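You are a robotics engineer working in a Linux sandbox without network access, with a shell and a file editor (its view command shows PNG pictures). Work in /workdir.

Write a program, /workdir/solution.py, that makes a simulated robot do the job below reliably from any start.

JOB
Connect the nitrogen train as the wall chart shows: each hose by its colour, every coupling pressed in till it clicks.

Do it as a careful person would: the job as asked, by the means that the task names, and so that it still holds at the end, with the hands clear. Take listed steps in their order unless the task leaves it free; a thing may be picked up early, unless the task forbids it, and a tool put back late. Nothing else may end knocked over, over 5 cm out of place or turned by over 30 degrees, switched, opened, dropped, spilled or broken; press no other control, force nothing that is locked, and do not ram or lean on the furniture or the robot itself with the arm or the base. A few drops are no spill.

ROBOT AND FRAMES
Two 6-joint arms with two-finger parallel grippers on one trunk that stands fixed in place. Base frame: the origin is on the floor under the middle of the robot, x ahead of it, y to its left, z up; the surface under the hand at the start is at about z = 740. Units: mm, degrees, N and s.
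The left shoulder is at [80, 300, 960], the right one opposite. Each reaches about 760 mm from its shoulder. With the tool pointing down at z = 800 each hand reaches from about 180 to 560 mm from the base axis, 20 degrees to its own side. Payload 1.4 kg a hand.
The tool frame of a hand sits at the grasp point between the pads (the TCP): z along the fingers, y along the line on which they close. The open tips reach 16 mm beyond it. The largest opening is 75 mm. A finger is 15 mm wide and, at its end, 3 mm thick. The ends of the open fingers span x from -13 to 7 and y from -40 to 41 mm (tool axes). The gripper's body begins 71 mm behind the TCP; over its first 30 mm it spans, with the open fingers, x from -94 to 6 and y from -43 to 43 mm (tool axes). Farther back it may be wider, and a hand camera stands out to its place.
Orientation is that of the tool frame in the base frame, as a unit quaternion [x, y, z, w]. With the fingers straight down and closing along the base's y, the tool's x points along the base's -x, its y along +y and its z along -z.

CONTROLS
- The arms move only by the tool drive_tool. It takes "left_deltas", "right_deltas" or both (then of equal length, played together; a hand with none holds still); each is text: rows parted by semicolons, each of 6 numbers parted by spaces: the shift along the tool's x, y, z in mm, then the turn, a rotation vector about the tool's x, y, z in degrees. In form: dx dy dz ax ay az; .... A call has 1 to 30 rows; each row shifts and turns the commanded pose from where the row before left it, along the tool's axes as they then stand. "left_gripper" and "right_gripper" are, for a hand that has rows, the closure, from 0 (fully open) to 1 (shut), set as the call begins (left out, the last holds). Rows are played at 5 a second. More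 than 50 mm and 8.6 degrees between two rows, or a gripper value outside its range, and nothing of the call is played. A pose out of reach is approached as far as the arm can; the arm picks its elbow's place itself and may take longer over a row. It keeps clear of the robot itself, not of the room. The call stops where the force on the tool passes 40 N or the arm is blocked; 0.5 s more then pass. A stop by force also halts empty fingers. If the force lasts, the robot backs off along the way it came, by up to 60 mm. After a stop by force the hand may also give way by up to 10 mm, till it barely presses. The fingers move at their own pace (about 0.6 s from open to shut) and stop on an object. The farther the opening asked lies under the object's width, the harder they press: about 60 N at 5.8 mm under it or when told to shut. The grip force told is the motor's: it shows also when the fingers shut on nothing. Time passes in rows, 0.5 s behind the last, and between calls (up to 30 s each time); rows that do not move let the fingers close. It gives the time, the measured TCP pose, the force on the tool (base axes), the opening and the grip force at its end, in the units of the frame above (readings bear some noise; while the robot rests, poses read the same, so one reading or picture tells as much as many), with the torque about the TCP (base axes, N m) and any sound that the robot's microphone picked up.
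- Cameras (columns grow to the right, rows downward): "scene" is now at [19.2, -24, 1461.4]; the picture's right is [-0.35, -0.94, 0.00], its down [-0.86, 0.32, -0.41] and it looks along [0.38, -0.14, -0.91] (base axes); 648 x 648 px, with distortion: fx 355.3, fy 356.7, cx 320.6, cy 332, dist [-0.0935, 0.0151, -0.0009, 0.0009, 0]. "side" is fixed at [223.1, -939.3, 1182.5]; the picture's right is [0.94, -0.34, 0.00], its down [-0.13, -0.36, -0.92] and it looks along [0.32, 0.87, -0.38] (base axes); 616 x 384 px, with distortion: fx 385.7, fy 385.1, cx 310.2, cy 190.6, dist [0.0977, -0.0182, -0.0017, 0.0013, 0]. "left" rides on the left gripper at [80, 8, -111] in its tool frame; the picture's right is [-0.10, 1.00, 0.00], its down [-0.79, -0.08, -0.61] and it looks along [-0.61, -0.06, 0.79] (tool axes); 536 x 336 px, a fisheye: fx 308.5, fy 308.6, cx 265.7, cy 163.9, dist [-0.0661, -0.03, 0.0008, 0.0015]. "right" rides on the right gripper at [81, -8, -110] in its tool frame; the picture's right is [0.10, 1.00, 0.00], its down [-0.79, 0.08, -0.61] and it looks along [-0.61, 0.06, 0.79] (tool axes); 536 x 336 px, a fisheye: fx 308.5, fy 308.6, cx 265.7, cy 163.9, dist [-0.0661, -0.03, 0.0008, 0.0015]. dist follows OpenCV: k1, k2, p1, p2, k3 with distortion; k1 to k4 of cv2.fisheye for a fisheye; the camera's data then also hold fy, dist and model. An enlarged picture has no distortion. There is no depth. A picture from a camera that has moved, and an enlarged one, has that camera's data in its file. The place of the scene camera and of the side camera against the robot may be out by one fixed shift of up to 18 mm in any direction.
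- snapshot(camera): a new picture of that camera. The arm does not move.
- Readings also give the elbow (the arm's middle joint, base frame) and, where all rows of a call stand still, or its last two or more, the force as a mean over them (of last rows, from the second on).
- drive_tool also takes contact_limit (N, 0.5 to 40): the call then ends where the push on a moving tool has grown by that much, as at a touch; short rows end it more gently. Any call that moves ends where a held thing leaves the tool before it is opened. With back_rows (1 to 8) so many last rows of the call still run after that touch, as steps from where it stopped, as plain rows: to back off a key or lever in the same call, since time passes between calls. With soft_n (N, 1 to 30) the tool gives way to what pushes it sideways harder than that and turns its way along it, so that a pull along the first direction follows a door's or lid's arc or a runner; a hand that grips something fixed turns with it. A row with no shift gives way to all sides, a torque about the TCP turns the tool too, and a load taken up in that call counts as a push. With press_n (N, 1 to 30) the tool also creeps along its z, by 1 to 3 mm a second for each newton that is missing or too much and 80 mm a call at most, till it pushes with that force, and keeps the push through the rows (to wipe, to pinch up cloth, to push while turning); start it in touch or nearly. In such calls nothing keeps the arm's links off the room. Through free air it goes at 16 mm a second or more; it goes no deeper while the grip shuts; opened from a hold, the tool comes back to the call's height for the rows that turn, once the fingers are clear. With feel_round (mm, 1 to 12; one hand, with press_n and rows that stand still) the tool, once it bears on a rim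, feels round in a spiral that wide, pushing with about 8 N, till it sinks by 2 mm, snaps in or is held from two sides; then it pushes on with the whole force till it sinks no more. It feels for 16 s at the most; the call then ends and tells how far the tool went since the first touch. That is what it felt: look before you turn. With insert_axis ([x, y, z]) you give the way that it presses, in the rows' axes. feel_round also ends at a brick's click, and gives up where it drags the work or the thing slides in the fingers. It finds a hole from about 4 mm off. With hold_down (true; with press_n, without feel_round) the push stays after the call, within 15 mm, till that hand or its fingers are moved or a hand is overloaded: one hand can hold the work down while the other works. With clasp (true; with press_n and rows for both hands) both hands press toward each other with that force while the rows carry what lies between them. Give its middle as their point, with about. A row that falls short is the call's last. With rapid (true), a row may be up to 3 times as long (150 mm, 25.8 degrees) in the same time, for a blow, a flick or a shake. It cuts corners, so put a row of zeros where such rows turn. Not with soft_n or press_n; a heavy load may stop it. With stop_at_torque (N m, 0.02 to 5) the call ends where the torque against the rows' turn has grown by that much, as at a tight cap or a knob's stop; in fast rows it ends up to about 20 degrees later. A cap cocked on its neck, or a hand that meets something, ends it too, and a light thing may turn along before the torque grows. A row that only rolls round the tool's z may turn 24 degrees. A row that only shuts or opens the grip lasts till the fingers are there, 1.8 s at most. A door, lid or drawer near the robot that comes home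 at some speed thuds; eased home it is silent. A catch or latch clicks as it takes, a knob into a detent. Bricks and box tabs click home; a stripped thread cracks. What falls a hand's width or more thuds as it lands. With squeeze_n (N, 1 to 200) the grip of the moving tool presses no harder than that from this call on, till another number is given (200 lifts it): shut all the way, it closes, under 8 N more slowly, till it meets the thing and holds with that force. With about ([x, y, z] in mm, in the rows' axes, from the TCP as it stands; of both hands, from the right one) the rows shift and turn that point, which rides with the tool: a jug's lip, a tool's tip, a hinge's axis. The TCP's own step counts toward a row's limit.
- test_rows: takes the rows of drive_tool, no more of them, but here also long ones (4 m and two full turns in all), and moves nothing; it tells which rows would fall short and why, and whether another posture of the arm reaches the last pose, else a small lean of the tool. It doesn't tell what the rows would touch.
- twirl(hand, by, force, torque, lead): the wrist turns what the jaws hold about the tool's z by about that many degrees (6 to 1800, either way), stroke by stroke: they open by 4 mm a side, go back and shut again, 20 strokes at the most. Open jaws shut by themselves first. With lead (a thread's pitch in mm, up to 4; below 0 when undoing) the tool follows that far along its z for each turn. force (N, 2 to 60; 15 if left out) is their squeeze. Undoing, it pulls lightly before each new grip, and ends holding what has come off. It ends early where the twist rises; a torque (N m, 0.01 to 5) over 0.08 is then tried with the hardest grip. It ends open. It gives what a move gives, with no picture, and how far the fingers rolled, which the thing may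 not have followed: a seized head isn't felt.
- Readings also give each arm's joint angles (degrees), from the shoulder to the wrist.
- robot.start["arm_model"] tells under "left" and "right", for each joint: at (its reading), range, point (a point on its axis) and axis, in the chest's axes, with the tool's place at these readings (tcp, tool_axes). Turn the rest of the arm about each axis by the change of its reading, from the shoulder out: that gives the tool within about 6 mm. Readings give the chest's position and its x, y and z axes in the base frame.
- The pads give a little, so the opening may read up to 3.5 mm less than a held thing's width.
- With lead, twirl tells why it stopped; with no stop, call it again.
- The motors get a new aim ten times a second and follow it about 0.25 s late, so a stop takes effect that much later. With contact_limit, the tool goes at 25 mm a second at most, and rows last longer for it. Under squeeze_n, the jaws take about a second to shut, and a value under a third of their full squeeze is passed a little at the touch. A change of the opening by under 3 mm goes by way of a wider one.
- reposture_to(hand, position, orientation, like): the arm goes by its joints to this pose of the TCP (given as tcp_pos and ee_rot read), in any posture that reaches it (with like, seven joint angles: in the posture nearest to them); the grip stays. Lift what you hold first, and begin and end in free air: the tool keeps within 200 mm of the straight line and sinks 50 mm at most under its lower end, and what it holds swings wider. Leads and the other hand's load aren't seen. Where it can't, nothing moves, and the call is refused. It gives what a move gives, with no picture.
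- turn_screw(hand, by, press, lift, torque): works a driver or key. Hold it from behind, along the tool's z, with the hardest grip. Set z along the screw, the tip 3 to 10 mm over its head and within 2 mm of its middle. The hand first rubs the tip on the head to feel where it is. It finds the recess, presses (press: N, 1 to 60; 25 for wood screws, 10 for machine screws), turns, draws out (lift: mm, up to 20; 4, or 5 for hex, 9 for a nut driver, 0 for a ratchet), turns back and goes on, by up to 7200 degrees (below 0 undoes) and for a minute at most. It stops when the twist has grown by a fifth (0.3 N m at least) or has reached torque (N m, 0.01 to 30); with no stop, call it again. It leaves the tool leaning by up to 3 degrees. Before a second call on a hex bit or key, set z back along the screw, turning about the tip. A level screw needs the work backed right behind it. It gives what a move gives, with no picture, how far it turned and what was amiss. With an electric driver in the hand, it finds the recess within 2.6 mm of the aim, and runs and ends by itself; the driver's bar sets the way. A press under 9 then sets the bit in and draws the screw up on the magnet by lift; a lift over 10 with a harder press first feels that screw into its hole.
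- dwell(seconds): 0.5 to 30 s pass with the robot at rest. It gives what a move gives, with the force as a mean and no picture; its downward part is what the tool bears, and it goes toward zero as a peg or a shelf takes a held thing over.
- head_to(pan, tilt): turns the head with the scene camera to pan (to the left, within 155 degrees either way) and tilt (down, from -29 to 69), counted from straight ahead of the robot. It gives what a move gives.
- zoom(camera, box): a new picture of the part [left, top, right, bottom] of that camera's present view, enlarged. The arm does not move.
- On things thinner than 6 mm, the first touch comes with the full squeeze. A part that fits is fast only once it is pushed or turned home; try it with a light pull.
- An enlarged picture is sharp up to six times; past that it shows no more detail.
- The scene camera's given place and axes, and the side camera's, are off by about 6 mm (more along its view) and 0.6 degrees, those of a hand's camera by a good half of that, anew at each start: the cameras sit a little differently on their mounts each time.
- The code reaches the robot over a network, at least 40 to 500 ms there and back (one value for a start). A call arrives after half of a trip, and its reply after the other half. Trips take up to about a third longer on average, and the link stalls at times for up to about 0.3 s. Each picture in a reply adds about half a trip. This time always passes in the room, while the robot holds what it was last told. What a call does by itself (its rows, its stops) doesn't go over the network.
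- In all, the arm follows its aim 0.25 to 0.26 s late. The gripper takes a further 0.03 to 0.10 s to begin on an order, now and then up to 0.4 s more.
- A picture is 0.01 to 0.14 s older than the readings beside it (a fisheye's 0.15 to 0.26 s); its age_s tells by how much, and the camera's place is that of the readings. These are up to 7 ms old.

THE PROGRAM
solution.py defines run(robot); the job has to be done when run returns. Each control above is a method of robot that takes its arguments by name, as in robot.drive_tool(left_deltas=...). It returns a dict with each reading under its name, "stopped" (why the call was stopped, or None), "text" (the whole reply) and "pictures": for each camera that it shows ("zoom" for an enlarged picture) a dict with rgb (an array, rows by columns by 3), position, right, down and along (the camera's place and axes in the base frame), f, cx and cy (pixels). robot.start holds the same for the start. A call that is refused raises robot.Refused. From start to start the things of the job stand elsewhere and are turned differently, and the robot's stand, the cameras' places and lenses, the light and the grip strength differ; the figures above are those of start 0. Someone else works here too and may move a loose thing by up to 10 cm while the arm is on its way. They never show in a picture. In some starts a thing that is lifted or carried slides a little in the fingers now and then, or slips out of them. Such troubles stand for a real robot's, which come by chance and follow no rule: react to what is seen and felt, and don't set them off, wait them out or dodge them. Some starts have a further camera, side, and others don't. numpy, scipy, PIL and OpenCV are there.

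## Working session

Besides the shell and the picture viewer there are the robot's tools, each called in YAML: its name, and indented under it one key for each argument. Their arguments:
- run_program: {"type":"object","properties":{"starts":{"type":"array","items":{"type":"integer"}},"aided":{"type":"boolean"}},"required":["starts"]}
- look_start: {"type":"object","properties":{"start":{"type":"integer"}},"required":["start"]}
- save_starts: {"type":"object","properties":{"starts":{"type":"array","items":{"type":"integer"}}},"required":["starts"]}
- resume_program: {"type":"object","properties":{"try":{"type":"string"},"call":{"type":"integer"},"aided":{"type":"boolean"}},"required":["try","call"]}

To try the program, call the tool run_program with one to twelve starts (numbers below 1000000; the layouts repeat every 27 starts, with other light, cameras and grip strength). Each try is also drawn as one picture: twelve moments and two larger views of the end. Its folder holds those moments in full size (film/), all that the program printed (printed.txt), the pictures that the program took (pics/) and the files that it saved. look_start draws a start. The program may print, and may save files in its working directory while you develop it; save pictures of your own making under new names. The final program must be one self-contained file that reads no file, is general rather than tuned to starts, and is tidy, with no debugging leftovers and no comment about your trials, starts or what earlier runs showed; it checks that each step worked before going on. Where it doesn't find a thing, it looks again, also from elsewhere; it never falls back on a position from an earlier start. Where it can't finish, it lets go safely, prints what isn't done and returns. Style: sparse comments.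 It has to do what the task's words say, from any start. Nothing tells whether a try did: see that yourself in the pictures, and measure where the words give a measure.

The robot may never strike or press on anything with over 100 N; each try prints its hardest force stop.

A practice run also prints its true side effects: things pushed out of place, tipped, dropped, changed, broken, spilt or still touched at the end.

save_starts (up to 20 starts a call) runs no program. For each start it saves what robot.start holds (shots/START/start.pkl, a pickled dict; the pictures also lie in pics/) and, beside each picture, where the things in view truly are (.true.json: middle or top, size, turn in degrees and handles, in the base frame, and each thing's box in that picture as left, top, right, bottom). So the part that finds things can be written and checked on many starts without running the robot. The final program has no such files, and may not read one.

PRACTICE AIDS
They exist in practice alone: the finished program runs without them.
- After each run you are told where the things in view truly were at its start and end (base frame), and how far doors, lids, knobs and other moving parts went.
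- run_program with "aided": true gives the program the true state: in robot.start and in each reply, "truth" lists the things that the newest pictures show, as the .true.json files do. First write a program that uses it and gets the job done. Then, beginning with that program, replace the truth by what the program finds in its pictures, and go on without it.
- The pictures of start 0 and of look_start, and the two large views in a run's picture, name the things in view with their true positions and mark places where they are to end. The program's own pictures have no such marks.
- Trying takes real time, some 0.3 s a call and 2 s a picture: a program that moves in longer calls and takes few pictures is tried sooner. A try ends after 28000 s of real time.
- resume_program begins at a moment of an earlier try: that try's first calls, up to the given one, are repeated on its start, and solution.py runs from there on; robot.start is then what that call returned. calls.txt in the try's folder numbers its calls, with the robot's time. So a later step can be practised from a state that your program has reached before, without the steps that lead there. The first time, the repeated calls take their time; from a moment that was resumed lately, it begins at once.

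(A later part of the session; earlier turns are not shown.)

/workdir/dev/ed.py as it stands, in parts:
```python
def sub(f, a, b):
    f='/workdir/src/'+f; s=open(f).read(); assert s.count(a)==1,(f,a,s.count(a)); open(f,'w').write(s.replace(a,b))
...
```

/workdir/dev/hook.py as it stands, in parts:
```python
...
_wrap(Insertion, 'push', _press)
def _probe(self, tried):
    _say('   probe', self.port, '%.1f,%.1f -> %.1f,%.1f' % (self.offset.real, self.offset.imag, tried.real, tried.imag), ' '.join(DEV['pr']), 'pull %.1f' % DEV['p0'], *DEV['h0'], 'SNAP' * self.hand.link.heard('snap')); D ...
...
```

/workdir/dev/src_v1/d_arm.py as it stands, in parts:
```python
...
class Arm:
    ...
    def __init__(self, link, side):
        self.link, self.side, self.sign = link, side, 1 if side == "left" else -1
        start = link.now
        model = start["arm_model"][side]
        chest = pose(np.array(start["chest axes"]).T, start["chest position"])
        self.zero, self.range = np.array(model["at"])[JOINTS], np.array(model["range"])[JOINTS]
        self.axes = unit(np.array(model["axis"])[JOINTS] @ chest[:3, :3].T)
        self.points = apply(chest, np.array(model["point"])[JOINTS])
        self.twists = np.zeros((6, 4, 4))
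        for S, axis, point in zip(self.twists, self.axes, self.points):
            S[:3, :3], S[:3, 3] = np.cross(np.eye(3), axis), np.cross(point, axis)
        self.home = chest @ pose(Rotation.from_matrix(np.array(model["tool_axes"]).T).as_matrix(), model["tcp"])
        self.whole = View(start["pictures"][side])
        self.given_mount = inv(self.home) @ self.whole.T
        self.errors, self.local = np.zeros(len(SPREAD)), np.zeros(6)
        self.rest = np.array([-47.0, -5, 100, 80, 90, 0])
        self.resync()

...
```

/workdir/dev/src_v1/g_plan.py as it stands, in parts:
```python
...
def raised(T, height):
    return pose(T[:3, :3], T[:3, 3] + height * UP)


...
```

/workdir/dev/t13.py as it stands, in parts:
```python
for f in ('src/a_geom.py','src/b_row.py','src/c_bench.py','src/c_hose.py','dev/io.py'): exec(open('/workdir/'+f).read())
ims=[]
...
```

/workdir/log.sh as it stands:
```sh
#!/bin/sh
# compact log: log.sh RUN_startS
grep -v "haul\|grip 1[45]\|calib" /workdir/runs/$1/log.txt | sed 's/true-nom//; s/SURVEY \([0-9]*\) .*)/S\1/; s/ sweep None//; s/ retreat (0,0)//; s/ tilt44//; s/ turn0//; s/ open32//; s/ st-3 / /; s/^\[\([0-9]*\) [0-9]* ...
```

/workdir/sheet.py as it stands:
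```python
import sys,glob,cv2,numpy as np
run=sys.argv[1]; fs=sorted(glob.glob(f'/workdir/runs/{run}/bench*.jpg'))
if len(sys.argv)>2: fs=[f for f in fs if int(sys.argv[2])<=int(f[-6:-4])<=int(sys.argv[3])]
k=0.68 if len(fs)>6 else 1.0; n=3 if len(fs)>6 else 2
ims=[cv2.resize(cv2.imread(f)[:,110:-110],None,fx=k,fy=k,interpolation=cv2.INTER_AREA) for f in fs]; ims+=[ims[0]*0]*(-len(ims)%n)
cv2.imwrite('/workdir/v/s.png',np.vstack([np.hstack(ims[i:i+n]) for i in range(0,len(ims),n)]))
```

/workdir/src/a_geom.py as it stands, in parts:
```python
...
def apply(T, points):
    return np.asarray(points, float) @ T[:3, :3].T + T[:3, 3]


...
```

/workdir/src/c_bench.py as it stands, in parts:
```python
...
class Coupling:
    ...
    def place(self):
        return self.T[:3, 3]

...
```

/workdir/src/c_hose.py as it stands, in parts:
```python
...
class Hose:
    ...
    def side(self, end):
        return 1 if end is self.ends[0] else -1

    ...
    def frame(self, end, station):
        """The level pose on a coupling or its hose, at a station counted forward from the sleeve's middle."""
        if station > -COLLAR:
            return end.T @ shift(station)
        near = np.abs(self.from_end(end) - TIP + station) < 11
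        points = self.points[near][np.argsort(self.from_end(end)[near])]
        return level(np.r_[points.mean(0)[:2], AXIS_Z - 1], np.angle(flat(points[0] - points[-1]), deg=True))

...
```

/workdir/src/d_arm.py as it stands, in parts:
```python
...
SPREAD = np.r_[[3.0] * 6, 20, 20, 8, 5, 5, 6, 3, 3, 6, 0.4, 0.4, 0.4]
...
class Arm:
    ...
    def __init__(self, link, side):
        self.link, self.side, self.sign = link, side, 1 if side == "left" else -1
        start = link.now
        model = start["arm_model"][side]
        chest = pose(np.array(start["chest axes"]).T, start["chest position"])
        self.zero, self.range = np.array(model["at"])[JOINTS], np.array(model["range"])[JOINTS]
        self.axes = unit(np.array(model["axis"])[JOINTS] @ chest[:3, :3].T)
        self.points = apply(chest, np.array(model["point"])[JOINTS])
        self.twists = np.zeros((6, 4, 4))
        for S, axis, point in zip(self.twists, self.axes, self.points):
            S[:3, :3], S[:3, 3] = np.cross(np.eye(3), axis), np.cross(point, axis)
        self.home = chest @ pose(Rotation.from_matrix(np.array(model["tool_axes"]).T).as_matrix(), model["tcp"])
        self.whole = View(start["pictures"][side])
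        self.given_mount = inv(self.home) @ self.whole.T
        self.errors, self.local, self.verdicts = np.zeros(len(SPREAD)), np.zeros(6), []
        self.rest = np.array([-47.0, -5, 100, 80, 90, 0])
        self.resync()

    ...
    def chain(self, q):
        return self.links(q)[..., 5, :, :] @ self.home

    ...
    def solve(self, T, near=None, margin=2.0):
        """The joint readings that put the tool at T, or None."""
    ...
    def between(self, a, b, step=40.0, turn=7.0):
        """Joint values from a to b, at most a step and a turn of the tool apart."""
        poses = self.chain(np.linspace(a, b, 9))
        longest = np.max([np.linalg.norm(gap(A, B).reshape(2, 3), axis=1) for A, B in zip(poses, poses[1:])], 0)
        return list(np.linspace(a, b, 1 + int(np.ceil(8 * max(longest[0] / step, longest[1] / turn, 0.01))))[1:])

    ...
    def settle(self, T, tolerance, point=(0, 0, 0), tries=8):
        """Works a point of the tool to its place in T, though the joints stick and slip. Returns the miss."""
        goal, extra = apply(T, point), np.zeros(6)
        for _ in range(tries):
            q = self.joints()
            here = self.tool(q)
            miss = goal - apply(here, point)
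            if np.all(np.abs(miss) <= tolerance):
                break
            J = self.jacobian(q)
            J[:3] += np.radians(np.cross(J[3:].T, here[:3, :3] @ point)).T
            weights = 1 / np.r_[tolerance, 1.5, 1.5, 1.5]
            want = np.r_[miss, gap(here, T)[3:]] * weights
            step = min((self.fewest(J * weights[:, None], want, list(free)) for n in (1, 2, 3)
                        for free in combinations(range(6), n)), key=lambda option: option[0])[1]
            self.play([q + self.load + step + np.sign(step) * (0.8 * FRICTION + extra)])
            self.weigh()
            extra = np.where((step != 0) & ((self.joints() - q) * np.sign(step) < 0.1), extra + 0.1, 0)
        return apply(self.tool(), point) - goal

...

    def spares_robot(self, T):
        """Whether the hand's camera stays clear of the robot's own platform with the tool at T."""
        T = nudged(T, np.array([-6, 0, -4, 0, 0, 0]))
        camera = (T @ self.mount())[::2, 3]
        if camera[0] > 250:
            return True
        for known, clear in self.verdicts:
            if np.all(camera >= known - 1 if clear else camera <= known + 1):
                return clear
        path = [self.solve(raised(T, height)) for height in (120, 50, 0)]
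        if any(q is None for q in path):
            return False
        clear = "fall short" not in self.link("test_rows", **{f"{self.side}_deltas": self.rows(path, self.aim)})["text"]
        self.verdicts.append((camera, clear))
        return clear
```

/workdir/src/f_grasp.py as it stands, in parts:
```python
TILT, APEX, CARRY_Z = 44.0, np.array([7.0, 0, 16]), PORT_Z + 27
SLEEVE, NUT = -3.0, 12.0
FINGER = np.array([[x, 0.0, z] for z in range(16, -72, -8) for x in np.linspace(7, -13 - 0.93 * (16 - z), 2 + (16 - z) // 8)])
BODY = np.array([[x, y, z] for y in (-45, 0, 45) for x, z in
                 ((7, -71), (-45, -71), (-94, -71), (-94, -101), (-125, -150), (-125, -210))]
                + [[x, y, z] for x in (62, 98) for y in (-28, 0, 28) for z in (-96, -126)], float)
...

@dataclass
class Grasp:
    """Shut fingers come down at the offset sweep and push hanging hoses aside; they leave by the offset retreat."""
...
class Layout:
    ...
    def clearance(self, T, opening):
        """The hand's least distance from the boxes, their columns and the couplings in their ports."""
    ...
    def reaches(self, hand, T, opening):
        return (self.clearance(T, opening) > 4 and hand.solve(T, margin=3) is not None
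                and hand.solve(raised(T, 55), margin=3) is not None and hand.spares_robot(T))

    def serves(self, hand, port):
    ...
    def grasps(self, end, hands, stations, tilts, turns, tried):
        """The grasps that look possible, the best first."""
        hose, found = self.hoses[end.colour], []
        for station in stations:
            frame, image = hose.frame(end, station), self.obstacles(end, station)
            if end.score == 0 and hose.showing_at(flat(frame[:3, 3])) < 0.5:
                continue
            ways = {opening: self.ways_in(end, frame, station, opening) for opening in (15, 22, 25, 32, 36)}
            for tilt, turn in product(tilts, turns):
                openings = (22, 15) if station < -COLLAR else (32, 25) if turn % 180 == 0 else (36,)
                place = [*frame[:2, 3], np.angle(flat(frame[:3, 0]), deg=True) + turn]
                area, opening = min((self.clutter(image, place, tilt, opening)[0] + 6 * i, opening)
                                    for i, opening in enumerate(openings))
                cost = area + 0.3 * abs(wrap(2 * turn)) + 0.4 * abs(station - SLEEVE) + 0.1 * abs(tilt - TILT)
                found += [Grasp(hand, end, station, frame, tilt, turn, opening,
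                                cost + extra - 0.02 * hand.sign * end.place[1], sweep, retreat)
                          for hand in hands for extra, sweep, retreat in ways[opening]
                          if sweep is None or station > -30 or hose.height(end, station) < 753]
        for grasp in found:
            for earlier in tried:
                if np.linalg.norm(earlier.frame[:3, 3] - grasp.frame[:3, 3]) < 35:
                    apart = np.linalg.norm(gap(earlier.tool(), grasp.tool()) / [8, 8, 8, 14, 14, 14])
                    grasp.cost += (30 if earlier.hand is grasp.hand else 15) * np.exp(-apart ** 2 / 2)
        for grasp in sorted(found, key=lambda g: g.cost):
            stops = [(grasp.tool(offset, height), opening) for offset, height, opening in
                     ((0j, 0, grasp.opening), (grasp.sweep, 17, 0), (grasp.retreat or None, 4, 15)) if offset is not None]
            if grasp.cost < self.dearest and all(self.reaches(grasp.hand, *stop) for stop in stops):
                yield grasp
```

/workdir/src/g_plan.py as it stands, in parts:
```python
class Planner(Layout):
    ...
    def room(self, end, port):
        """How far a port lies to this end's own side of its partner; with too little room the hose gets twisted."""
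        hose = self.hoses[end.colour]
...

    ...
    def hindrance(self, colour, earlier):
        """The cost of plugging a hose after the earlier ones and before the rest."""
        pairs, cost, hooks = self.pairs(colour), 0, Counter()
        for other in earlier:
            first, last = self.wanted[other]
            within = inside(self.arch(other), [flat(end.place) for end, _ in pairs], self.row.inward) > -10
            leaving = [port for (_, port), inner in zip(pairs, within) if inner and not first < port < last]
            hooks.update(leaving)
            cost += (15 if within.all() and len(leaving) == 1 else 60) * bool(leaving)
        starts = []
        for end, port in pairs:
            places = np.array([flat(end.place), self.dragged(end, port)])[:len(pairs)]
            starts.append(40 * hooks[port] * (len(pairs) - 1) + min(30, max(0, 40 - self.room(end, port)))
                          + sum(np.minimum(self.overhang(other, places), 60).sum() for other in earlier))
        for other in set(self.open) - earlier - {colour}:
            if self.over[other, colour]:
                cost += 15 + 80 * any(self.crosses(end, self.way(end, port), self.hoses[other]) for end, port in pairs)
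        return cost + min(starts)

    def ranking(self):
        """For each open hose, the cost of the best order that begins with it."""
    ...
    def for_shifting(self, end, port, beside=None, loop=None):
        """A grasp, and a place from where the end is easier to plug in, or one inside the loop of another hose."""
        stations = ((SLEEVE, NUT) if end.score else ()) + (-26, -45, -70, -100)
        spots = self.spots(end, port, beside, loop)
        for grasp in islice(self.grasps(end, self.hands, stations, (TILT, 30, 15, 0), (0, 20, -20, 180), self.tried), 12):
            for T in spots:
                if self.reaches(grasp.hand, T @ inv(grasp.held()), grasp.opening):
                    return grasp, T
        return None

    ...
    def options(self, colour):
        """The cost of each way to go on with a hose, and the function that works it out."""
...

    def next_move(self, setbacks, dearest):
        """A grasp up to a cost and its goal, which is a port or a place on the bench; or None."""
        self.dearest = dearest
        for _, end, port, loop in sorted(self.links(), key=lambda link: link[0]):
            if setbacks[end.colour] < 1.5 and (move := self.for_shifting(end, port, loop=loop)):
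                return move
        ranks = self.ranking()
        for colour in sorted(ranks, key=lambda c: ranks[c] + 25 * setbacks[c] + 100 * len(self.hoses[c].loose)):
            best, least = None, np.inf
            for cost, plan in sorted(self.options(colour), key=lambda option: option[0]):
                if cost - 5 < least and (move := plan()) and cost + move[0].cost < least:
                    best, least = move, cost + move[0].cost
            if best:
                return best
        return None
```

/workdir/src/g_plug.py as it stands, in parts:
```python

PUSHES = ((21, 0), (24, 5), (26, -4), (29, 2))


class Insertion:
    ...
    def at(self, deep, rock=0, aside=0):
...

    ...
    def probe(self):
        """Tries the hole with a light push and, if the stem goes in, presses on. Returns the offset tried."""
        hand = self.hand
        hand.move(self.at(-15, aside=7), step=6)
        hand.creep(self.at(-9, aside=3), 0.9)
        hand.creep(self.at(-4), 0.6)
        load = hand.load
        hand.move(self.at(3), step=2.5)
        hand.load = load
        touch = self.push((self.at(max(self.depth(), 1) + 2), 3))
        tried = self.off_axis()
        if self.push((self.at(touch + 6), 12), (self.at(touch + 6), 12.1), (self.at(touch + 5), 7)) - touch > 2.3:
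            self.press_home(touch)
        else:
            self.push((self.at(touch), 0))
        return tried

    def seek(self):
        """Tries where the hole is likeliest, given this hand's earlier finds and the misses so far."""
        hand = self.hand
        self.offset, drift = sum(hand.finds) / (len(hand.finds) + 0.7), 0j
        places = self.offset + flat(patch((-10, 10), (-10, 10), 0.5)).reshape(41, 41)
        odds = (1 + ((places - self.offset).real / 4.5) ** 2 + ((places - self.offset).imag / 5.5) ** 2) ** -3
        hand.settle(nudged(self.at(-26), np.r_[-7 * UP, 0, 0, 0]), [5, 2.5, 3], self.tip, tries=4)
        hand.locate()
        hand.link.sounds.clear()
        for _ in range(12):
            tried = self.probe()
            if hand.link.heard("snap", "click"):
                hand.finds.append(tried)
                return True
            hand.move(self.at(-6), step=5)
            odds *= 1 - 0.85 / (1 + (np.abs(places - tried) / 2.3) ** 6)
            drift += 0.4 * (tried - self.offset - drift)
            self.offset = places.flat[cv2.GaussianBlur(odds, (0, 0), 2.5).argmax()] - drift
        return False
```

```bash
cd /workdir && ./log.sh 028_start44 150 | head -90
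```

```text
47 S1  
47 LAY right yellow(79,-431,-4) open25 cost3 route 4
65 S2  
65 PLUG left blue(82,-202,-2) cost-2 0 False route 4
85    probe 0 0.0,0.0 -> 0.7,1.2 3N:4.0 12N:5.1 0N:3.4 pull 1.0  [-2.5 -1.1  0.6] yaw 0 pitch 0 
93    probe 0 -0.8,-2.0 -> 0.7,0.9 3N:3.9 12N:4.8 0N:3.3 pull 2.7  [-2.5  1.   0.7] yaw -0 pitch 0 
101    probe 0 -1.8,-3.4 -> -1.0,-1.0 3N:6.0 12N:13.7 21N:16.1 pull 1.5  [-3.6  1.3  0.2] yaw -0 pitch 2 SNAP
107 S3 0:12.0 
107 PLUG left blue(106,-115,-56) cost-3 2 True route 4
115   ! None stopped in row 1 (left hand): the held thing left the tool; the commanded pose is now the measured one []
the left arm: stopped in row 1 (left hand): the held thing left the tool; the commanded pose is now the measured one; trying again
122 S4 0:12.0 
122 PLUG left blue(102,-115,-58) st1 turn-18 open36 cost15 2 True route 4
141    probe 2 -0.6,-0.6 -> 2.6,0.0 3N:1.0 12N:5.6 21N:10.4 pull 0.4  [ 2.8 -0.7  0.2] yaw -1 pitch -2 SNAP
147 S5 0:12.5 2:11.5 
149 LAY left red(68,-34,-4) cost-5 route 4
167 S6 0:12.0 2:11.5 
170 LAY right green(139,-350,54) st-26 open22 cost8 route 4
177    grip 7.8 miss [-2.1 -1.3  0.4]  [ 0.9 -0.5 -0.8] yaw 1 pitch -1
178   ! None stopped in row 5 (right hand): the held thing left the tool; the commanded pose is now the measured one []
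the right arm: stopped in row 5 (right hand): the held thing left the tool; the commanded pose is now the measured one; trying again
185 S7 0:12.5 2:11.5 
186 PLUG right black(172,-641,28) cost-7 9 False route 4
204    probe 9 0.0,0.0 -> 1.0,0.5 3N:1.5 12N:3.2 0N:1.2 pull 0.9  [0.8 0.5 0.8] yaw -0 pitch 0 
212    probe 9 -1.4,-1.7 -> 0.0,-0.6 3N:3.8 12N:9.3 21N:12.9 pull 1.1  [0.8 2.7 0.7] yaw -0 pitch 0 SNAP
218 S8 0:12.5 2:11.5 9:12.5 
218 PLUG right black(150,-558,70) cost-5 6 True route 4
237    probe 6 0.0,-0.4 -> -2.1,1.0 3N:2.6 12N:9.4 21N:13.2 pull 0.6  [ 0.5 -0.1  0. ] yaw -1 pitch -5 SNAP
243 S9 0:12.5 2:11.5 6:12.0 9:13.0 
243 PLUG left red(65,14,14) st-6 cost26 sweep (-16,0) retreat (-40,0) 1 False route 4
271    probe 1 0.6,-0.4 -> 2.0,-1.7 3N:-1.2 12N:0.3 0N:-1.6 pull 2.5  [ 3.4 -2.8  1.4] yaw -0 pitch -5 
279    probe 1 -1.0,1.2 -> 0.2,-1.8 3N:-1.4 12N:-0.3 0N:-5.1 pull 5.2  [ 3.4 -0.8  1.5] yaw 0 pitch -3 
287    probe 1 -0.2,3.1 -> 2.3,0.1 3N:-1.3 12N:-0.6 0N:-2.7 pull 3.6  [ 2.4 -0.2  1.5] yaw -0 pitch -3 
295    probe 1 -2.4,3.7 -> -0.8,1.0 3N:-1.5 12N:-0.8 0N:-2.3 pull 3.8  [ 3.  -0.2  1.1] yaw 1 pitch -5 
303    probe 1 -0.4,6.0 -> 2.1,3.7 3N:-1.5 12N:-0.6 0N:-2.2 pull 4.8  [3.3 0.  1.9] yaw 1 pitch -3 
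311    probe 1 -2.8,-2.0 -> -1.9,-4.7 3N:-1.9 12N:-0.7 0N:-3.0 pull 4.2  [2.7 0.2 1.3] yaw 0 pitch -4 
319    probe 1 -4.4,1.6 -> -2.8,-1.3 3N:-1.6 12N:-0.7 0N:-2.6 pull 4.0  [ 2.7 -2.5  1. ] yaw 0 pitch -5 
329    probe 1 0.6,-2.3 -> 0.8,-3.5 3N:-0.1 12N:5.0 21N:7.8 24N:7.7 26N:10.8 pull 4.2  [3.2 0.2 1.2] yaw -0 pitch -3 SNAP
336 S10 1:12.5 0:11.5 2:11.5 6:12.0 9:13.0 
336 PLUG left red(47,-91,-12) cost-4 3 True route 6
361    probe 3 0.7,-1.2 -> 3.0,0.3 3N:3.9 12N:11.1 21N:13.8 pull 2.4  [-1.1 -0.4 -1.3] yaw -0 pitch -5 SNAP
368 S11 1:12.5 3:11.5 0:11.5 2:11.5 6:12.5 9:13.0 
368 LAY right green(138,-352,52) open25 cost6 route 4
385 S12 1:12.5 3:11.5 0:11.5 2:11.5 6:12.5 9:13.0 
385 PLUG right yellow(66,-453,-26) cost1 sweep (0,0) 7 False route 6
388    seen 0.82 [-4.2  0.7  7. ]
401    settle 5 [4.1 0.9 2.8] load [-0.1  1.   0.2  2.  -2.7  0.2]
417    probe 7 -0.8,0.1 -> -2.8,0.8 3N:3.2 12N:4.6 0N:1.9 pull 1.7  [-2.   1.3 -3.3] yaw 4 pitch -1 
425    probe 7 1.0,-0.6 -> 0.8,0.1 3N:3.1 12N:4.5 0N:2.2 pull 1.8  [-2.1 -1.5 -4.3] yaw 3 pitch -1 
433    probe 7 -0.7,-2.8 -> -1.8,-1.0 3N:3.1 12N:4.2 0N:1.8 pull 1.8  [-1.2 -1.8 -4.4] yaw 3 pitch -0 
441    probe 7 0.5,2.2 -> -2.1,3.7 3N:5.2 12N:11.9 21N:15.1 pull 2.3  [-2.  -1.6 -5.1] yaw 3 pitch -1 SNAP
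447 S13 1:12.5 3:11.5 7:11.5 0:11.5 2:11.5 6:12.5 9:12.5 
447 PLUG right yellow(48,-380,34) cost-2 4 True route 4
468    probe 4 -1.1,1.1 -> -2.2,1.7 3N:4.6 12N:11.7 21N:14.0 pull 1.2  [-0.7  0.   0.5] yaw -1 pitch -3 SNAP
474 S14 1:12.5 3:11.5 4:12.0 7:11.5 0:11.5 2:11.5 6:12.0 9:12.5 
474 LAY right green(103,-387,50) st-26 open15 cost13 route 4
482    grip 7.5 miss [-0.1 -1.2  1.1]  [-1.7 -0.9  0.4] yaw -7 pitch 5
492 S15 1:12.5 3:11.5 4:12.0 7:12.0 0:11.5 2:11.5 6:12.5 9:13.0 
492 PLUG right green(120,-366,6) cost2 sweep (0,0) 5 False route 4
517    probe 5 -1.4,1.2 -> -4.1,1.7 3N:3.2 12N:4.0 0N:2.3 pull 1.3  [-1.6  1.3 -0. ] yaw 2 pitch -3 
525    probe 5 0.7,1.0 -> 0.2,3.9 3N:3.0 12N:4.1 0N:1.8 pull 1.8  [-0.6 -0.9 -1.7] yaw 1 pitch -1 
533    probe 5 -0.0,-1.0 -> -2.1,1.1 3N:4.0 12N:11.0 21N:14.0 pull 0.6  [-0.3 -1.1 -2.4] yaw 1 pitch -3 SNAP
539 S16 1:12.5 3:11.5 4:12.5 7:12.0 5:11.0 0:11.5 2:11.5 6:12.5 9:12.5 
539 PLUG right green(108,-459,-22) cost10 sweep (-8,0) retreat (-27,0) 8 True route 6
542    seen 0.54 [3.9 3.7 1.5]
568    probe 8 -1.5,1.2 -> -2.7,10.5 3N:12.8 12N:13.2 0N:11.4 pull 0.4  [-9.4  1.3 18.7] yaw -1 pitch -14 
576    probe 8 -1.0,-2.5 -> -0.7,5.6 3N:12.4 12N:13.1 0N:11.4 pull 0.4  [-9.5 -0.6 17.5] yaw -1 pitch -19 
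584    probe 8 -1.3,-4.8 -> -0.8,3.7 3N:12.4 12N:13.0 0N:11.1 pull 0.5  [-9.9 -0.1 17.6] yaw -1 pitch -19 
592    probe 8 -1.6,-6.5 -> -2.0,2.4 3N:12.4 12N:13.0 0N:11.1 pull 1.0  [-9.7 -0.1 17.9] yaw -1 pitch -18 
600    probe 8 -1.4,-8.4 -> -2.4,-0.8 3N:12.2 12N:12.8 0N:11.3 pull 0.8  [-9.5  0.9 18.4] yaw -1 pitch -18 
608    probe 8 1.0,-7.4 -> 3.2,1.6 3N:12.6 12N:13.3 0N:11.1 pull 1.4  [-9.4 -0.  18.3] yaw -0 pitch -18 
616    probe 8 -0.1,-8.9 -> 0.5,-1.3 3N:12.6 12N:13.2 0N:11.1 pull 0.3  [-9.2  1.9 17.6] yaw 0 pitch -20 
624    probe 8 -5.5,-6.2 -> -4.9,2.4 3N:12.7 12N:13.2 0N:11.4 pull 0.9  [-9.7 -0.2 18.4] yaw -0 pitch -20 
632    probe 8 -3.1,-12.0 -> -2.7,-3.7 3N:12.5 12N:13.3 0N:11.2 pull 0.9  [-10.3   0.3  18.1] yaw -0 pitch -19 
640    probe 8 0.0,-7.0 -> 1.2,3.6 3N:12.7 12N:13.3 0N:11.1 pull 0.2  [-9.7 -0.2 17.9] yaw -0 pitch -20 
648    probe 8 -6.3,-10.0 -> -6.7,-1.1 3N:12.6 12N:13.1 0N:11.3 pull 0.7  [-9.7  0.4 17.9] yaw -0 pitch -20 
656    probe 8 -4.3,-3.4 -> -4.2,6.0 3N:12.6 12N:13.5 0N:11.4 pull 0.6  [-9.8 -0.7 18.2] yaw -0 pitch -21 
the green coupling did not click; trying again
666 S17 1:12.5 3:11.5 4:12.0 7:12.0 5:11.5 0:11.5 2:11.5 6:12.0 9:12.5 
666 PLUG right green(104,-464,-42) cost21 sweep (-16,0) retreat (-35,0) 8 True route 6
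682    settle 5 [ 0.6 -0.3  2.6] load [ 0.2  0.6 -0.6 -3.4 -2.1  1. ]
683    grip 0.0 miss [ 0.6 -0.3  2.6]  [ 4.6 33.6 -3. ] yaw 10 pitch 4
the fingers missed the green coupling; trying again
690 S18 1:12.5 3:11.5 4:12.0 7:11.5 5:11.5 0:11.5 2:11.5 6:11.5 9:12.5 
690 PLUG right green(83,-453,-30) st-6 cost26 sweep (-24,0) retreat (-43,0) 8 True route 6
724    probe 8 -1.5,1.2 -> -3.0,-4.9 3N:-5.6 12N:-4.5 0N:-7.7 pull 0.5  [ 7.6  2.1 -0.1] yaw -1 pitch 2 
732    probe 8 -0.9,3.6 -> -1.0,1.7 3N:0.7 12N:4.0 21N:7.0 pull 0.5  [ 7.1 -0.5 -1.1] yaw -0 pitch -2 SNAP
739 SURVEY 19  1:12.5 3:11.5 4:12.5 7:11.5 5:11.5 8:12.0 0:11.5 2:11.5 6:12.0 9:12.5 
Done: every coupling has clicked into the port that the chart names.
739 clicked 10 setbacks {'yellow': 0.5, 'blue': 1, 'red': 0.5, 'green': 4.0} steps 18 real 2635
```

```bash
cd /workdir && grep -h "probe" runs/02[78]_*/log.txt | awk '{for(i=1;i<=NF;i++) if($i ~ /^3N:/){split($i,a,":"); s=($NF=="SNAP")?"S":"-"; printf "%s%d ", s, a[2]+0.5}}' | tr ' ' '\n' | sort | uniq -c | tr '\n' ' '; python3 sheet.py 028_start44
```

```text
      4 --1       1 --2       1 --3       5 --4       1 --5       4 -0       2 -10       4 -12       8 -13      15 -2      16 -3       9 -4       2 -5      12 -6       1 S-1       3 S0       8 S1       1 S11      14 S2      29 S3      27 S4      17 S5       8 S6       2 S7 
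```

```bash
cd /workdir && cp -r src dev/src_v2 && python3 - <<'EOF'
exec(open('/workdir/dev/ed.py').read())
# a
between('d_arm.py','\n    def spares_robot(self, T):',None,'')
sub('d_arm.py',"self.errors, self.local, self.verdicts = np.zeros(len(SPREAD)), np.zeros(6), []","self.errors, self.local = np.zeros(len(SPREAD)), np.zeros(6)")
sub('f_grasp.py','''        return (self.clearance(T, opening) > 4 and hand.solve(T, margin=3) is not None
                and hand.solve(raised(T, 55), margin=3) is not None and hand.spares_robot(T))
''','''        if self.clearance(T, opening) < 4 or (q := hand.solve(T, margin=3)) is None:
            return False
        x, _, z = apply(hand.chain(q), BODY).T
        return np.all((x > PLATFORM_X) | (z > PLATFORM_Z)) and hand.solve(raised(T, 55), q, margin=3) is not None
''')
sub('f_grasp.py',"SLEEVE, NUT = -3.0, 12.0\n","SLEEVE, NUT = -3.0, 12.0\nPLATFORM_X, PLATFORM_Z = 178.0, 850.0\n")
sub('f_grasp.py','''                found += [Grasp(hand, end, station, frame, tilt, turn, opening,
                                cost + extra - 0.02 * hand.sign * end.place[1], sweep, retreat)
''','''                found += [Grasp(hand, end, station, frame, tilt, turn, opening,
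                                cost + extra + stretch(hand, frame[1, 3]), sweep, retreat)
''')
sub('f_grasp.py','''@dataclass
class Grasp:''','''def stretch(hand, y):
    """The cost of working at y with a hand, which grows across the robot's middle."""
    return -0.02 * hand.sign * y + 0.3 * max(0, -hand.sign * y - 60)


@dataclass
class Grasp:''')
sub('d_arm.py','''            if np.all(np.abs(miss) <= tolerance):
                break
''','''            if np.all(np.abs(miss) <= tolerance) or self.pull > 8:
                break
''')
# b
sub('g_plan.py',"+ (-26, -45, -70, -100)","+ (-26, -45)")
# c
sub('c_hose.py',"AXIS_Z - 1]","AXIS_Z]")
# d
sub('g_plug.py','''presses on. Returns the offset tried."""''','''presses on. Returns offset and depth of the touch."""''')
sub('g_plug.py',"""        return tried

""","""        return tried, touch

""")
sub('g_plug.py',"tried = self.probe()","tried, touch = self.probe()")
sub('g_plug.py',"""            hand.move(self.at(-6), step=5)
""","""            hand.move(self.at(-6), step=5)
            if touch > ASKEW:
                break
""")
sub('g_plug.py',"PUSHES = ((21, 0), (24, 5), (26, -4), (29, 2))\n","PUSHES = ((21, 0), (24, 5), (26, -4), (29, 2))\nASKEW = 11.5  # A first touch this deep means that the coupling has shifted in the fingers.\n")
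# e
sub('g_plan.py','''            starts.append(40 * hooks[port] * (len(pairs) - 1) + min(30, max(0, 40 - self.room(end, port)))
''','''            legs = self.hoses[colour].side(end) * (self.row.y[port] - self.row.y[[p for c in earlier for p in self.wanted[c]]])
            starts.append((40 * hooks[port] + 20 * np.sum((legs > 70) & (legs < 160))) * (len(pairs) - 1)
                          + min(30, max(0, 40 - self.room(end, port)))
''')
# g
between('g_plan.py','        ranks = self.ranking()\n',None,'''        ranks = {colour: rank + 25 * setbacks[colour] + 100 * len(self.hoses[colour].loose)
                 for colour, rank in self.ranking().items()}
        best, least = None, np.inf
        for colour in sorted(ranks, key=ranks.get):
            if ranks[colour] < least:
                cost, move = self.best_move(colour)
                if (total := ranks[colour] + 0.6 * max(0, cost - 50)) < least:
                    best, least = move, total
        return best
''')
sub('g_plan.py','''    def next_move(self''','''    def best_move(self, colour):
        best, least = None, np.inf
        for cost, plan in sorted(self.options(colour), key=lambda option: option[0]):
            if cost - 5 < least and (move := plan()) and cost + move[0].cost < least:
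                best, least = move, cost + move[0].cost
        return least, best

    def next_move(self''')
EOF
sed -i '/^Arm.spares_robot/d' dev/t18.py dev/t16.py
sed -i "s/def _probe(self, tried):/def _probe(self, r):\n    tried = r[0]/" dev/hook.py
cat dev/ed.py; tail -25 src/g_plan.py; tail -12 src/d_arm.py; ./build.sh dev; cat dev/io.py
```

```text
def sub(f, a, b):
    f='/workdir/src/'+f; s=open(f).read(); assert s.count(a)==1,(f,a,s.count(a)); open(f,'w').write(s.replace(a,b))
def between(f, a, b, new):
    f='/workdir/src/'+f; s=open(f).read(); i=s.index(a); j=s.index(b,i) if b else len(s); open(f,'w').write(s[:i]+new+s[j:])
                yield cost + 35, partial(self.for_shifting, end, port)
            yield cost + 70, partial(self.for_drawing, end)

    def best_move(self, colour):
        best, least = None, np.inf
        for cost, plan in sorted(self.options(colour), key=lambda option: option[0]):
            if cost - 5 < least and (move := plan()) and cost + move[0].cost < least:
                best, least = move, cost + move[0].cost
        return least, best

    def next_move(self, setbacks, dearest):
        """A grasp up to a cost and its goal, which is a port or a place on the bench; or None."""
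        self.dearest = dearest
        for _, end, port, loop in sorted(self.links(), key=lambda link: link[0]):
            if setbacks[end.colour] < 1.5 and (move := self.for_shifting(end, port, loop=loop)):
                return move
        ranks = {colour: rank + 25 * setbacks[colour] + 100 * len(self.hoses[colour].loose)
                 for colour, rank in self.ranking().items()}
        best, least = None, np.inf
        for colour in sorted(ranks, key=ranks.get):
            if ranks[colour] < least:
                cost, move = self.best_move(colour)
                if (total := ranks[colour] + 0.6 * max(0, cost - 50)) < least:
                    best, least = move, total
        return best
            aims.append(q + self.load + self.bending(q) @ force)
        self.play(aims, 24.0)

    def aim_here(self):
        """Stops leading the joints, so that the hand stays put when it lets go of its load."""
        if np.abs(self.aim - self.joints()).max() > 1:
            self.play([self.joints()])
        self.load = np.zeros(6)

    def grip(self, opening, **options):
        self.play([self.aim] * 3, **{f"{self.side}_gripper": 1 - opening / 75}, **options)
        return self.reading("gripper_width")
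import json, glob, pickle, os, time
np.set_printoptions(precision=2,suppress=True,linewidth=200)
def load(f):
    d=json.load(open(f[:-4]+'.json')); d['rgb']=cv2.imread(f)[...,::-1]; return View(d)
def truth(s):
    t={}
    for cn in ('scene','left','right','side'):
        f=f'/workdir/shots/{s%27}/pics/000_{cn}.true.json'
        if os.path.exists(f):
            for x in json.load(open(f))['things']:
                if 'coupling' in x['name']: t[(x['name'].split()[0],)+tuple(x['centre'])]=x['yaw']+90
    return [(k[0],np.array(k[1:]),v) for k,v in t.items()]
def save(name,im): cv2.imwrite('/workdir/v/'+name+'.png',im[...,::-1] if im.ndim==3 else im)
SEEN=(0,1,2,3,4,5,6,7,8,10,11,12,13,14,16,17,18,19,20,21,22,23,25,26)
def layout(s):
    d=sorted(glob.glob(f'/workdir/runs/013_start{s}')+glob.glob(f'/workdir/runs/02[23]_start{s}'))[-1]
    V=[load(f) for f in sorted(glob.glob(d+'/pics/*zoom.png'))]
    row=Row(V[:3])
    for v in V: v.T[2,3]+=row.eye_lift
    return row,V
```

```bash
cd /workdir && grep -E "st-(45|70|100|135|170)" runs/02[578]_*/log.txt | cut -c1-170; python3 dev/t16.py 2>&1 | sed 's/ sweep None retreat (0,0)//' | cut -c1-190
```

```text
runs/025_start0/log.txt:[384 511s] LAY left red(28,-133,16) st-70 tilt44 turn0 open22 cost53 sweep (-0,-24) retreat (-0,-24) route 4
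runs/025_start1/log.txt:[195 265s] LAY left red(37,-112,24) st-70 tilt15 turn0 open22 cost39 sweep (0,-0) retreat (-90,0) route 4
runs/025_start1/log.txt:[202 274s] LAY left red(37,-112,24) st-70 tilt15 turn0 open22 cost39 sweep (0,-0) retreat (-89,0) route 4
runs/025_start3/log.txt:[332 550s] LAY right yellow(50,-401,-26) st-45 tilt44 turn0 open22 cost29 sweep (-0,-8) retreat (-0,-8) route 4
runs/025_start6/log.txt:[138 218s] LAY left red(31,-105,22) st-45 tilt44 turn0 open22 cost15 sweep (0,-0) retreat (0,0) route 4
runs/025_start6/log.txt:[160 247s] LAY left red(26,-110,20) st-70 tilt44 turn0 open22 cost33 sweep (0,0) retreat (-76,0) route 4
runs/025_start6/log.txt:[168 258s] LAY left red(26,-110,20) st-70 tilt44 turn0 open22 cost33 sweep (0,-0) retreat (-80,0) route 4
runs/025_start6/log.txt:[186 287s] LAY left red(29,-113,18) st-70 tilt15 turn0 open22 cost36 sweep (0,-0) retreat (-75,0) route 4
runs/025_start6/log.txt:[206 316s] LAY left red(37,-101,32) st-45 tilt30 turn0 open22 cost19 sweep (0,-0) retreat (-8,0) route 4
runs/025_start6/log.txt:[213 327s] LAY left red(37,-101,32) st-45 tilt30 turn0 open22 cost18 sweep (0,-0) retreat (0,0) route 4
runs/025_start6/log.txt:[498 754s] LAY left red(31,-109,22) st-45 tilt30 turn0 open22 cost30 sweep (0,-0) retreat (-64,0) route 4
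runs/028_start40/log.txt:[407 626s] LAY right green(39,-414,30) st-100 tilt44 turn0 open22 cost36 sweep None retreat (0,0) route 4
runs/028_start40/log.txt:[414 638s] LAY right green(39,-414,30) st-100 tilt44 turn0 open22 cost36 sweep None retreat (0,0) route 4
runs/028_start40/log.txt:[437 671s] LAY right green(51,-421,26) st-100 tilt44 turn0 open22 cost36 sweep None retreat (0,0) route 4
runs/028_start40/log.txt:[444 682s] LAY right green(51,-421,26) st-100 tilt44 turn0 open22 cost36 sweep None retreat (0,0) route 4
runs/028_start40/log.txt:[476 735s] LAY right green(40,-431,4) st-100 tilt44 turn0 open22 cost36 sweep None retreat (0,0) route 4
runs/028_start40/log.txt:[543 844s] LAY right green(62,-421,32) st-100 tilt44 turn0 open22 cost36 sweep None retreat (0,0) route 4
runs/028_start40/log.txt:[550 855s] LAY right green(62,-420,36) st-100 tilt44 turn0 open22 cost36 sweep None retreat (0,0) route 4
runs/028_start45/log.txt:[336 463s] LAY right black(27,-474,40) st-170 tilt44 turn0 open22 cost64 sweep None retreat (0,0) route 4
runs/028_start45/log.txt:[343 477s] LAY right black(28,-474,40) st-170 tilt44 turn0 open22 cost64 sweep None retreat (0,0) route 4
runs/028_start47/log.txt:[340 506s] LAY right green(66,-316,36) st-70 tilt44 turn0 open22 cost38 sweep (16,0) retreat (0,0) route 4
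runs/028_start47/log.txt:[368 550s] LAY right green(64,-317,29) st-100 tilt44 turn0 open22 cost45 sweep (-8,0) retreat (-15,0) route 4
runs/028_start47/log.txt:[383 578s] LAY right green(65,-319,26) st-45 tilt44 turn-20 open22 cost46 sweep None retreat (0,0) route 4
runs/028_start47/log.txt:[406 614s] LAY right green(70,-326,-4) st-135 tilt15 turn0 open22 cost54 sweep None retreat (0,0) route 4
runs/028_start47/log.txt:[413 629s] LAY right green(70,-326,-4) st-135 tilt15 turn0 open22 cost54 sweep None retreat (0,0) route 4
runs/028_start49/log.txt:[150 202s] LAY right blue(99,-151,17) st-100 tilt44 turn20 open22 cost56 sweep None retreat (0,0) route 4
0 x466 left blue(135,-110,2) st-3 tilt15 turn0 open32 cost1 SPOT 4 {'blu': 122, 'red': 143, 'yel': 158, 'gre': 122, 'bla': 170} t0.6
1 x503 left blue(57,-237,28) st-3 tilt44 turn0 open32 cost-1 SPOT 4 {'blu': 131, 'red': 147, 'yel': 131, 'gre': 145, 'bla': 225} t0.3
2 x528 left blue(86,-218,33) st-3 tilt44 turn0 open32 cost-2 SPOT 4 {'blu': 79, 'red': 98, 'yel': 79, 'gre': 116, 'bla': 127} t0.2
3 x518 right yellow(146,-531,4) st-3 tilt44 turn0 open32 cost-6 7 4 {'blu': 228, 'red': 165, 'yel': 105, 'gre': 126, 'bla': 143} t0.1
4 x480 left green(130,-276,-42) st-3 tilt44 turn0 open32 cost-1 SPOT 4 {'blu': 112, 'red': 96, 'yel': 96, 'gre': 132, 'bla': 185} t0.3
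5 x553 left blue(81,-162,16) st-3 tilt44 turn0 open32 cost-2 0 4 {'blu': 188, 'red': 188, 'yel': 188, 'gre': 299, 'bla': 212} t0.1
6 x502 left red(93,-46,28) st-3 tilt44 turn0 open32 cost-7 3 4 {'blu': 89, 'red': 80, 'yel': 80, 'gre': 135, 'bla': 209} t0.1
7 x454 left red(109,-25,-30) st-3 tilt44 turn0 open32 cost-5 3 4 {'blu': 152, 'red': 138, 'yel': 180, 'gre': 138, 'bla': 294} t0.1
8 x469 right green(22,-328,50) st-45 tilt44 turn0 open22 cost15 SPOT 4 {'blu': 130, 'red': 143, 'yel': 167, 'gre': 130, 'bla': 245} t5.3
10 x460 left red(95,-38,2) st-3 tilt44 turn0 open32 cost-3 3 4 {'blu': 139, 'red': 119, 'yel': 223, 'gre': 119, 'bla': 192} t0.1
11 x556 left red(29,9,14) st-3 tilt44 turn0 open32 cost-5 3 4 {'blu': 219, 'red': 188, 'yel': 188, 'gre': 205, 'bla': 270} t0.2
12 x449 left red(59,-45,-4) st-3 tilt44 turn0 open32 cost-6 3 4 {'blu': 154, 'red': 131, 'yel': 175, 'gre': 131, 'bla': 292} t0.2
13 x531 left red(84,-52,16) st-3 tilt44 turn0 open32 cost-5 1 4 {'blu': 213, 'red': 203, 'yel': 216, 'gre': 283, 'bla': 203} t0.1
14 x467 left blue(89,-196,-46) st-3 tilt44 turn0 open32 cost-1 0 4 {'blu': 100, 'red': 256, 'yel': 116, 'gre': 100, 'bla': 144} t0.2
16 x461 left blue(39,-215,-28) st-3 tilt44 turn0 open32 cost0 0 4 {'blu': 152, 'red': 237, 'yel': 152, 'gre': 172, 'bla': 244} t0.1
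17 x508 right yellow(79,-431,-8) st-3 tilt44 turn0 open25 cost3 SPOT 4 {'blu': 254, 'red': 279, 'yel': 289, 'gre': 254, 'bla': 292} t0.2
18 x469 right yellow(70,-478,28) st-3 tilt44 turn0 open32 cost-3 SPOT 4 {'blu': 215, 'red': 187, 'yel': 228, 'gre': 187, 'bla': 296} t0.3
19 x520 right black(164,-578,1) st12 tilt44 turn0 open25 cost15 SPOT 4 {'blu': 186, 'red': 183, 'yel': 198, 'gre': 183, 'bla': 325} t0.3
20 x559 left blue(63,-208,-12) st-3 tilt44 turn0 open32 cost-1 0 4 {'blu': 243, 'red': 268, 'yel': 243, 'gre': 259, 'bla': 337} t0.1
21 x455 left blue(74,-170,14) st-3 tilt44 turn0 open32 cost-2 0 4 {'blu': 130, 'red': 145, 'yel': 164, 'gre': 130, 'bla': 214} t0.1
22 x505 right black(87,-555,-22) st-3 tilt44 turn0 open32 cost-4 SPOT 4 {'blu': 235, 'red': 238, 'yel': 250, 'gre': 235, 'bla': 388} t0.2
23 x470 right green(47,-397,14) st-3 tilt44 turn0 open32 cost-2 SPOT 4 {'blu': 204, 'red': 219, 'yel': 206, 'gre': 204, 'bla': 267} t0.3
25 x517 left blue(34,-225,-22) st-3 tilt44 turn0 open32 cost-1 0 4 {'blu': 126, 'red': 335, 'yel': 126, 'gre': 128, 'bla': 196} t0.1
26 x471 left blue(90,-147,12) st-3 tilt44 turn0 open32 cost-3 0 4 {'blu': 198, 'red': 213, 'yel': 201, 'gre': 295, 'bla': 198} t0.1
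```

```bash
cd /workdir && for r in 40 45 47; do ./log.sh 028_start$r 110 | grep -v "probe\|grip\|settle\|locate" | tail -n +12 | cut -c1-120 | sed 's/ [0-9]:1[0-9]\.[05]//g' | tr '\n' ';' | cut -c1-2600; echo; echo; done
```

```text
188 PLUG right black(66,-561,36) cost-5 6 True route 4;212 S7 ;214 PLUG right yellow(127,-459,8) st-6 cost4 sweep (0,0) retreat (-26,0) 7 False route 6;244 S8 ;244 LAY right yellow(39,-450,8) st-26 open22 cost10 sweep (0,0) route 4;267 S9 ;267 PLUG right yellow(40,-460,12) st-6 turn18 open36 cost13 sweep (0,0) 4 True route 6;304 S10 ;304 PLUG right green(94,-345,30) cost16 sweep (-0,-16) retreat (-0,-16) 8 False route 6;the fingers did not get down beside the green coupling; trying again;328 S11 ;328 PLUG right green(103,-327,40) st-6 cost20 sweep (-0,-16) retreat (-0,-16) 8 False route 6;the fingers did not get down beside the green coupling; trying again;356 S12 ;356 PLUG right green(97,-330,38) st1 cost19 sweep (0,0) retreat (-4,0) 8 False route 6;404 S13 ;407 LAY right green(39,-414,30) st-100 open22 cost36 route 4;410    seen 0.47 [-2.3  6.   9.5];414 S14 ;414 LAY right green(39,-414,30) st-100 open22 cost36 route 4;434 S15 ;437 LAY right green(51,-421,26) st-100 open22 cost36 route 4;440    seen 0.68 [  9.9  -1.5 -12. ];444 S16 ;444 LAY right green(51,-421,26) st-100 open22 cost36 route 4;463 S17 8:9.0 ;463 PRESS right green(21,-566,0) open30 cost0 route 0;469    pressed 21N:10.3 [];475 S18 ;476 LAY right green(40,-431,4) st-100 open22 cost36 route 4;479    seen 0.51 [2.6 0.8 6.5];496 S19 ;496 LAY right green(65,-422,32) st-26 open22 cost30 sweep (-28,16) retreat (-28,16) route 4;499    seen 0.50 [2.3 2.7 7. ];the fingers missed the green coupling; trying again;520 S20 ;520 LAY right green(60,-420,34) st-26 tilt15 open22 cost35 sweep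 (-21,12) retreat (-21,12) route 4;523    seen 0.85 [ 0.6  2.6 -7. ];the fingers missed the green coupling; trying again;543 S21 ;543 LAY right green(62,-421,32) st-100 open22 cost36 route 4;546    seen 0.72 [ 9.4 -2.9  5. ];550 S22 ;550 LAY right green(62,-420,36) st-100 open22 cost36 route 4;the fingers missed the green coupling; trying again;567 S23 ;567 PLUG right green(71,-419,36) st1 cost3 sweep (0,-0) 5 True route 4;570    seen 0.51 [ 3.6  9.2 -2.5];574 S24 ;574 PLUG right green(71,-419,36) st1 cost3 sweep (0,-0) 5 True route 4;the fingers missed the green coupling; trying again;596 S25 ;596 PLUG right green(84,-397,46) st1 cost-0 5 True route 4;599    seen 0.99 [6.8 3.8 1.5];684 SURVEY 26  ;Done: every coupling has clicked into the port that the chart names.;684 clicked 10 setbacks {'yellow': 0.5, 'green': 7.5} steps 25 real 2738;


148 S6 ;148 PLUG right green(95,-308,22) cost1 8 False route 4;174 S7 ;174 PLUG right green(165,-348,90) st1 cost1 5 True route 4;177    seen 0.92 [ 6.   2.5 -5. ];216 S8 ;216 PLUG right yellow(118,-506,28) cost-3 4 False route 6;244 S9 ;244 PLUG right yellow(55,-534,-62) cost-3 retreat (-9,0) 7 True route 4;270 S10 ;271 LAY right black(22,-606,-4) st-26 open22 cost4 route 4;287 S11 ;291 LAY right blue(169,-202,32) tilt15 cost6 route 4;312 S12 ;312 PLUG right black(39,-619,-18) cost-6 9 False route 4;336 S13 ;336 LAY right black(27,-474,40) st-170 open22 cost64 route 4;339    seen 0.81 [3.5 8.8 8. ];343 S14 ;343 LAY right black(28,-474,40) st-170 open22 cost64 route 4;359 S15 ;359 PLUG right black(84,-479,70) cost-3 6 True route 4;362    seen 0.73 [ 5.1  9.3 -6.5];366 S16 ;366 PLUG right black(84,-479,70) cost-3 6 True route 4;396 S17 ;396 PLUG left blue(82,-265,-8) cost-2 0 False route 4;424 S18 ;424 PLUG left blue(106,-116,-60) cost-5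 2 True route 4;451 SURVEY 19  ;Done: every coupling has clicked into the port that the chart names.;451 clicked 10 setbacks {'yellow': 0.5, 'blue': 1.0, 'black': 1.0} steps 18 real 1413;


145 PLUG left red(60,18,26) st-6 cost40 sweep (-24,0) retreat (-48,0) 1 False route 4;182 S7 ;182 PLUG left red(43,-93,-14) cost-3 3 True route 6;228 S8 ;228 PLUG right yellow(113,-434,8) open25 cost2 7 False route 6;255 S9 ;255 PLUG right yellow(68,-467,-2) st1 cost-3 4 True route 6;292 S10 ;292 PLUG right black(140,-655,14) cost-8 9 False route 4;295    seen 0.92 [ 1.7 -3.5 -1.5];315 S11 ;315 PLUG right black(86,-570,36) cost-7 6 True route 4;339 S12 ;340 LAY right green(66,-316,36) st-70 open22 cost38 sweep (16,0) route 4;343    seen 0.93 [ 5.  -2.4 -2.5];the hose is caught; trying again;367 S13 ;368 LAY right green(64,-317,29) st-100 open22 cost45 sweep (-8,0) retreat (-15,0) route 4;376   ! None stopped in row 1 (right hand): the force on the tool passed its limit at 40 N (the readings are f;the right arm: stopped in row 1 (right hand): the force on the tool passed its limit at 40 N (the readings are;383 S14 ;383 LAY right green(65,-319,26) st-45 turn-20 open22 cost46 route 4;403 S15 ;406 LAY right green(70,-326,-4) st-135 tilt15 open22 cost54 route 4;409    seen 0.53 [-2.8  4.3 -5. ];413 S16 ;413 LAY right green(70,-326,-4) st-135 tilt15 open22 cost54 route 4;432 S17 ;432 LAY right green(94,-333,4) cost-2 route 4;435    seen 0.46 [ 2.7  3.3 -5. ];439 S18 ;439 LAY right green(94,-333,4) cost-2 route 4;459 S19 ;459 LAY right green(58,-313,22) st-26 open22 cost10 retreat (-26,0) route 4;475 S20 ;475 PLUG right green(65,-337,-6) cost-2 8 False route 4;501 S21 ;501 PLUG right green(107,-431,56) cost0 sweep (0,-0) 5 True route 6;530 SURVEY 22  ;Done: every coupling has clicked into the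 port that the chart names.;530 clicked 10 setbacks {'green': 4.5, 'yellow': 0.5, 'red': 0.5} steps 21 real 1949;
```

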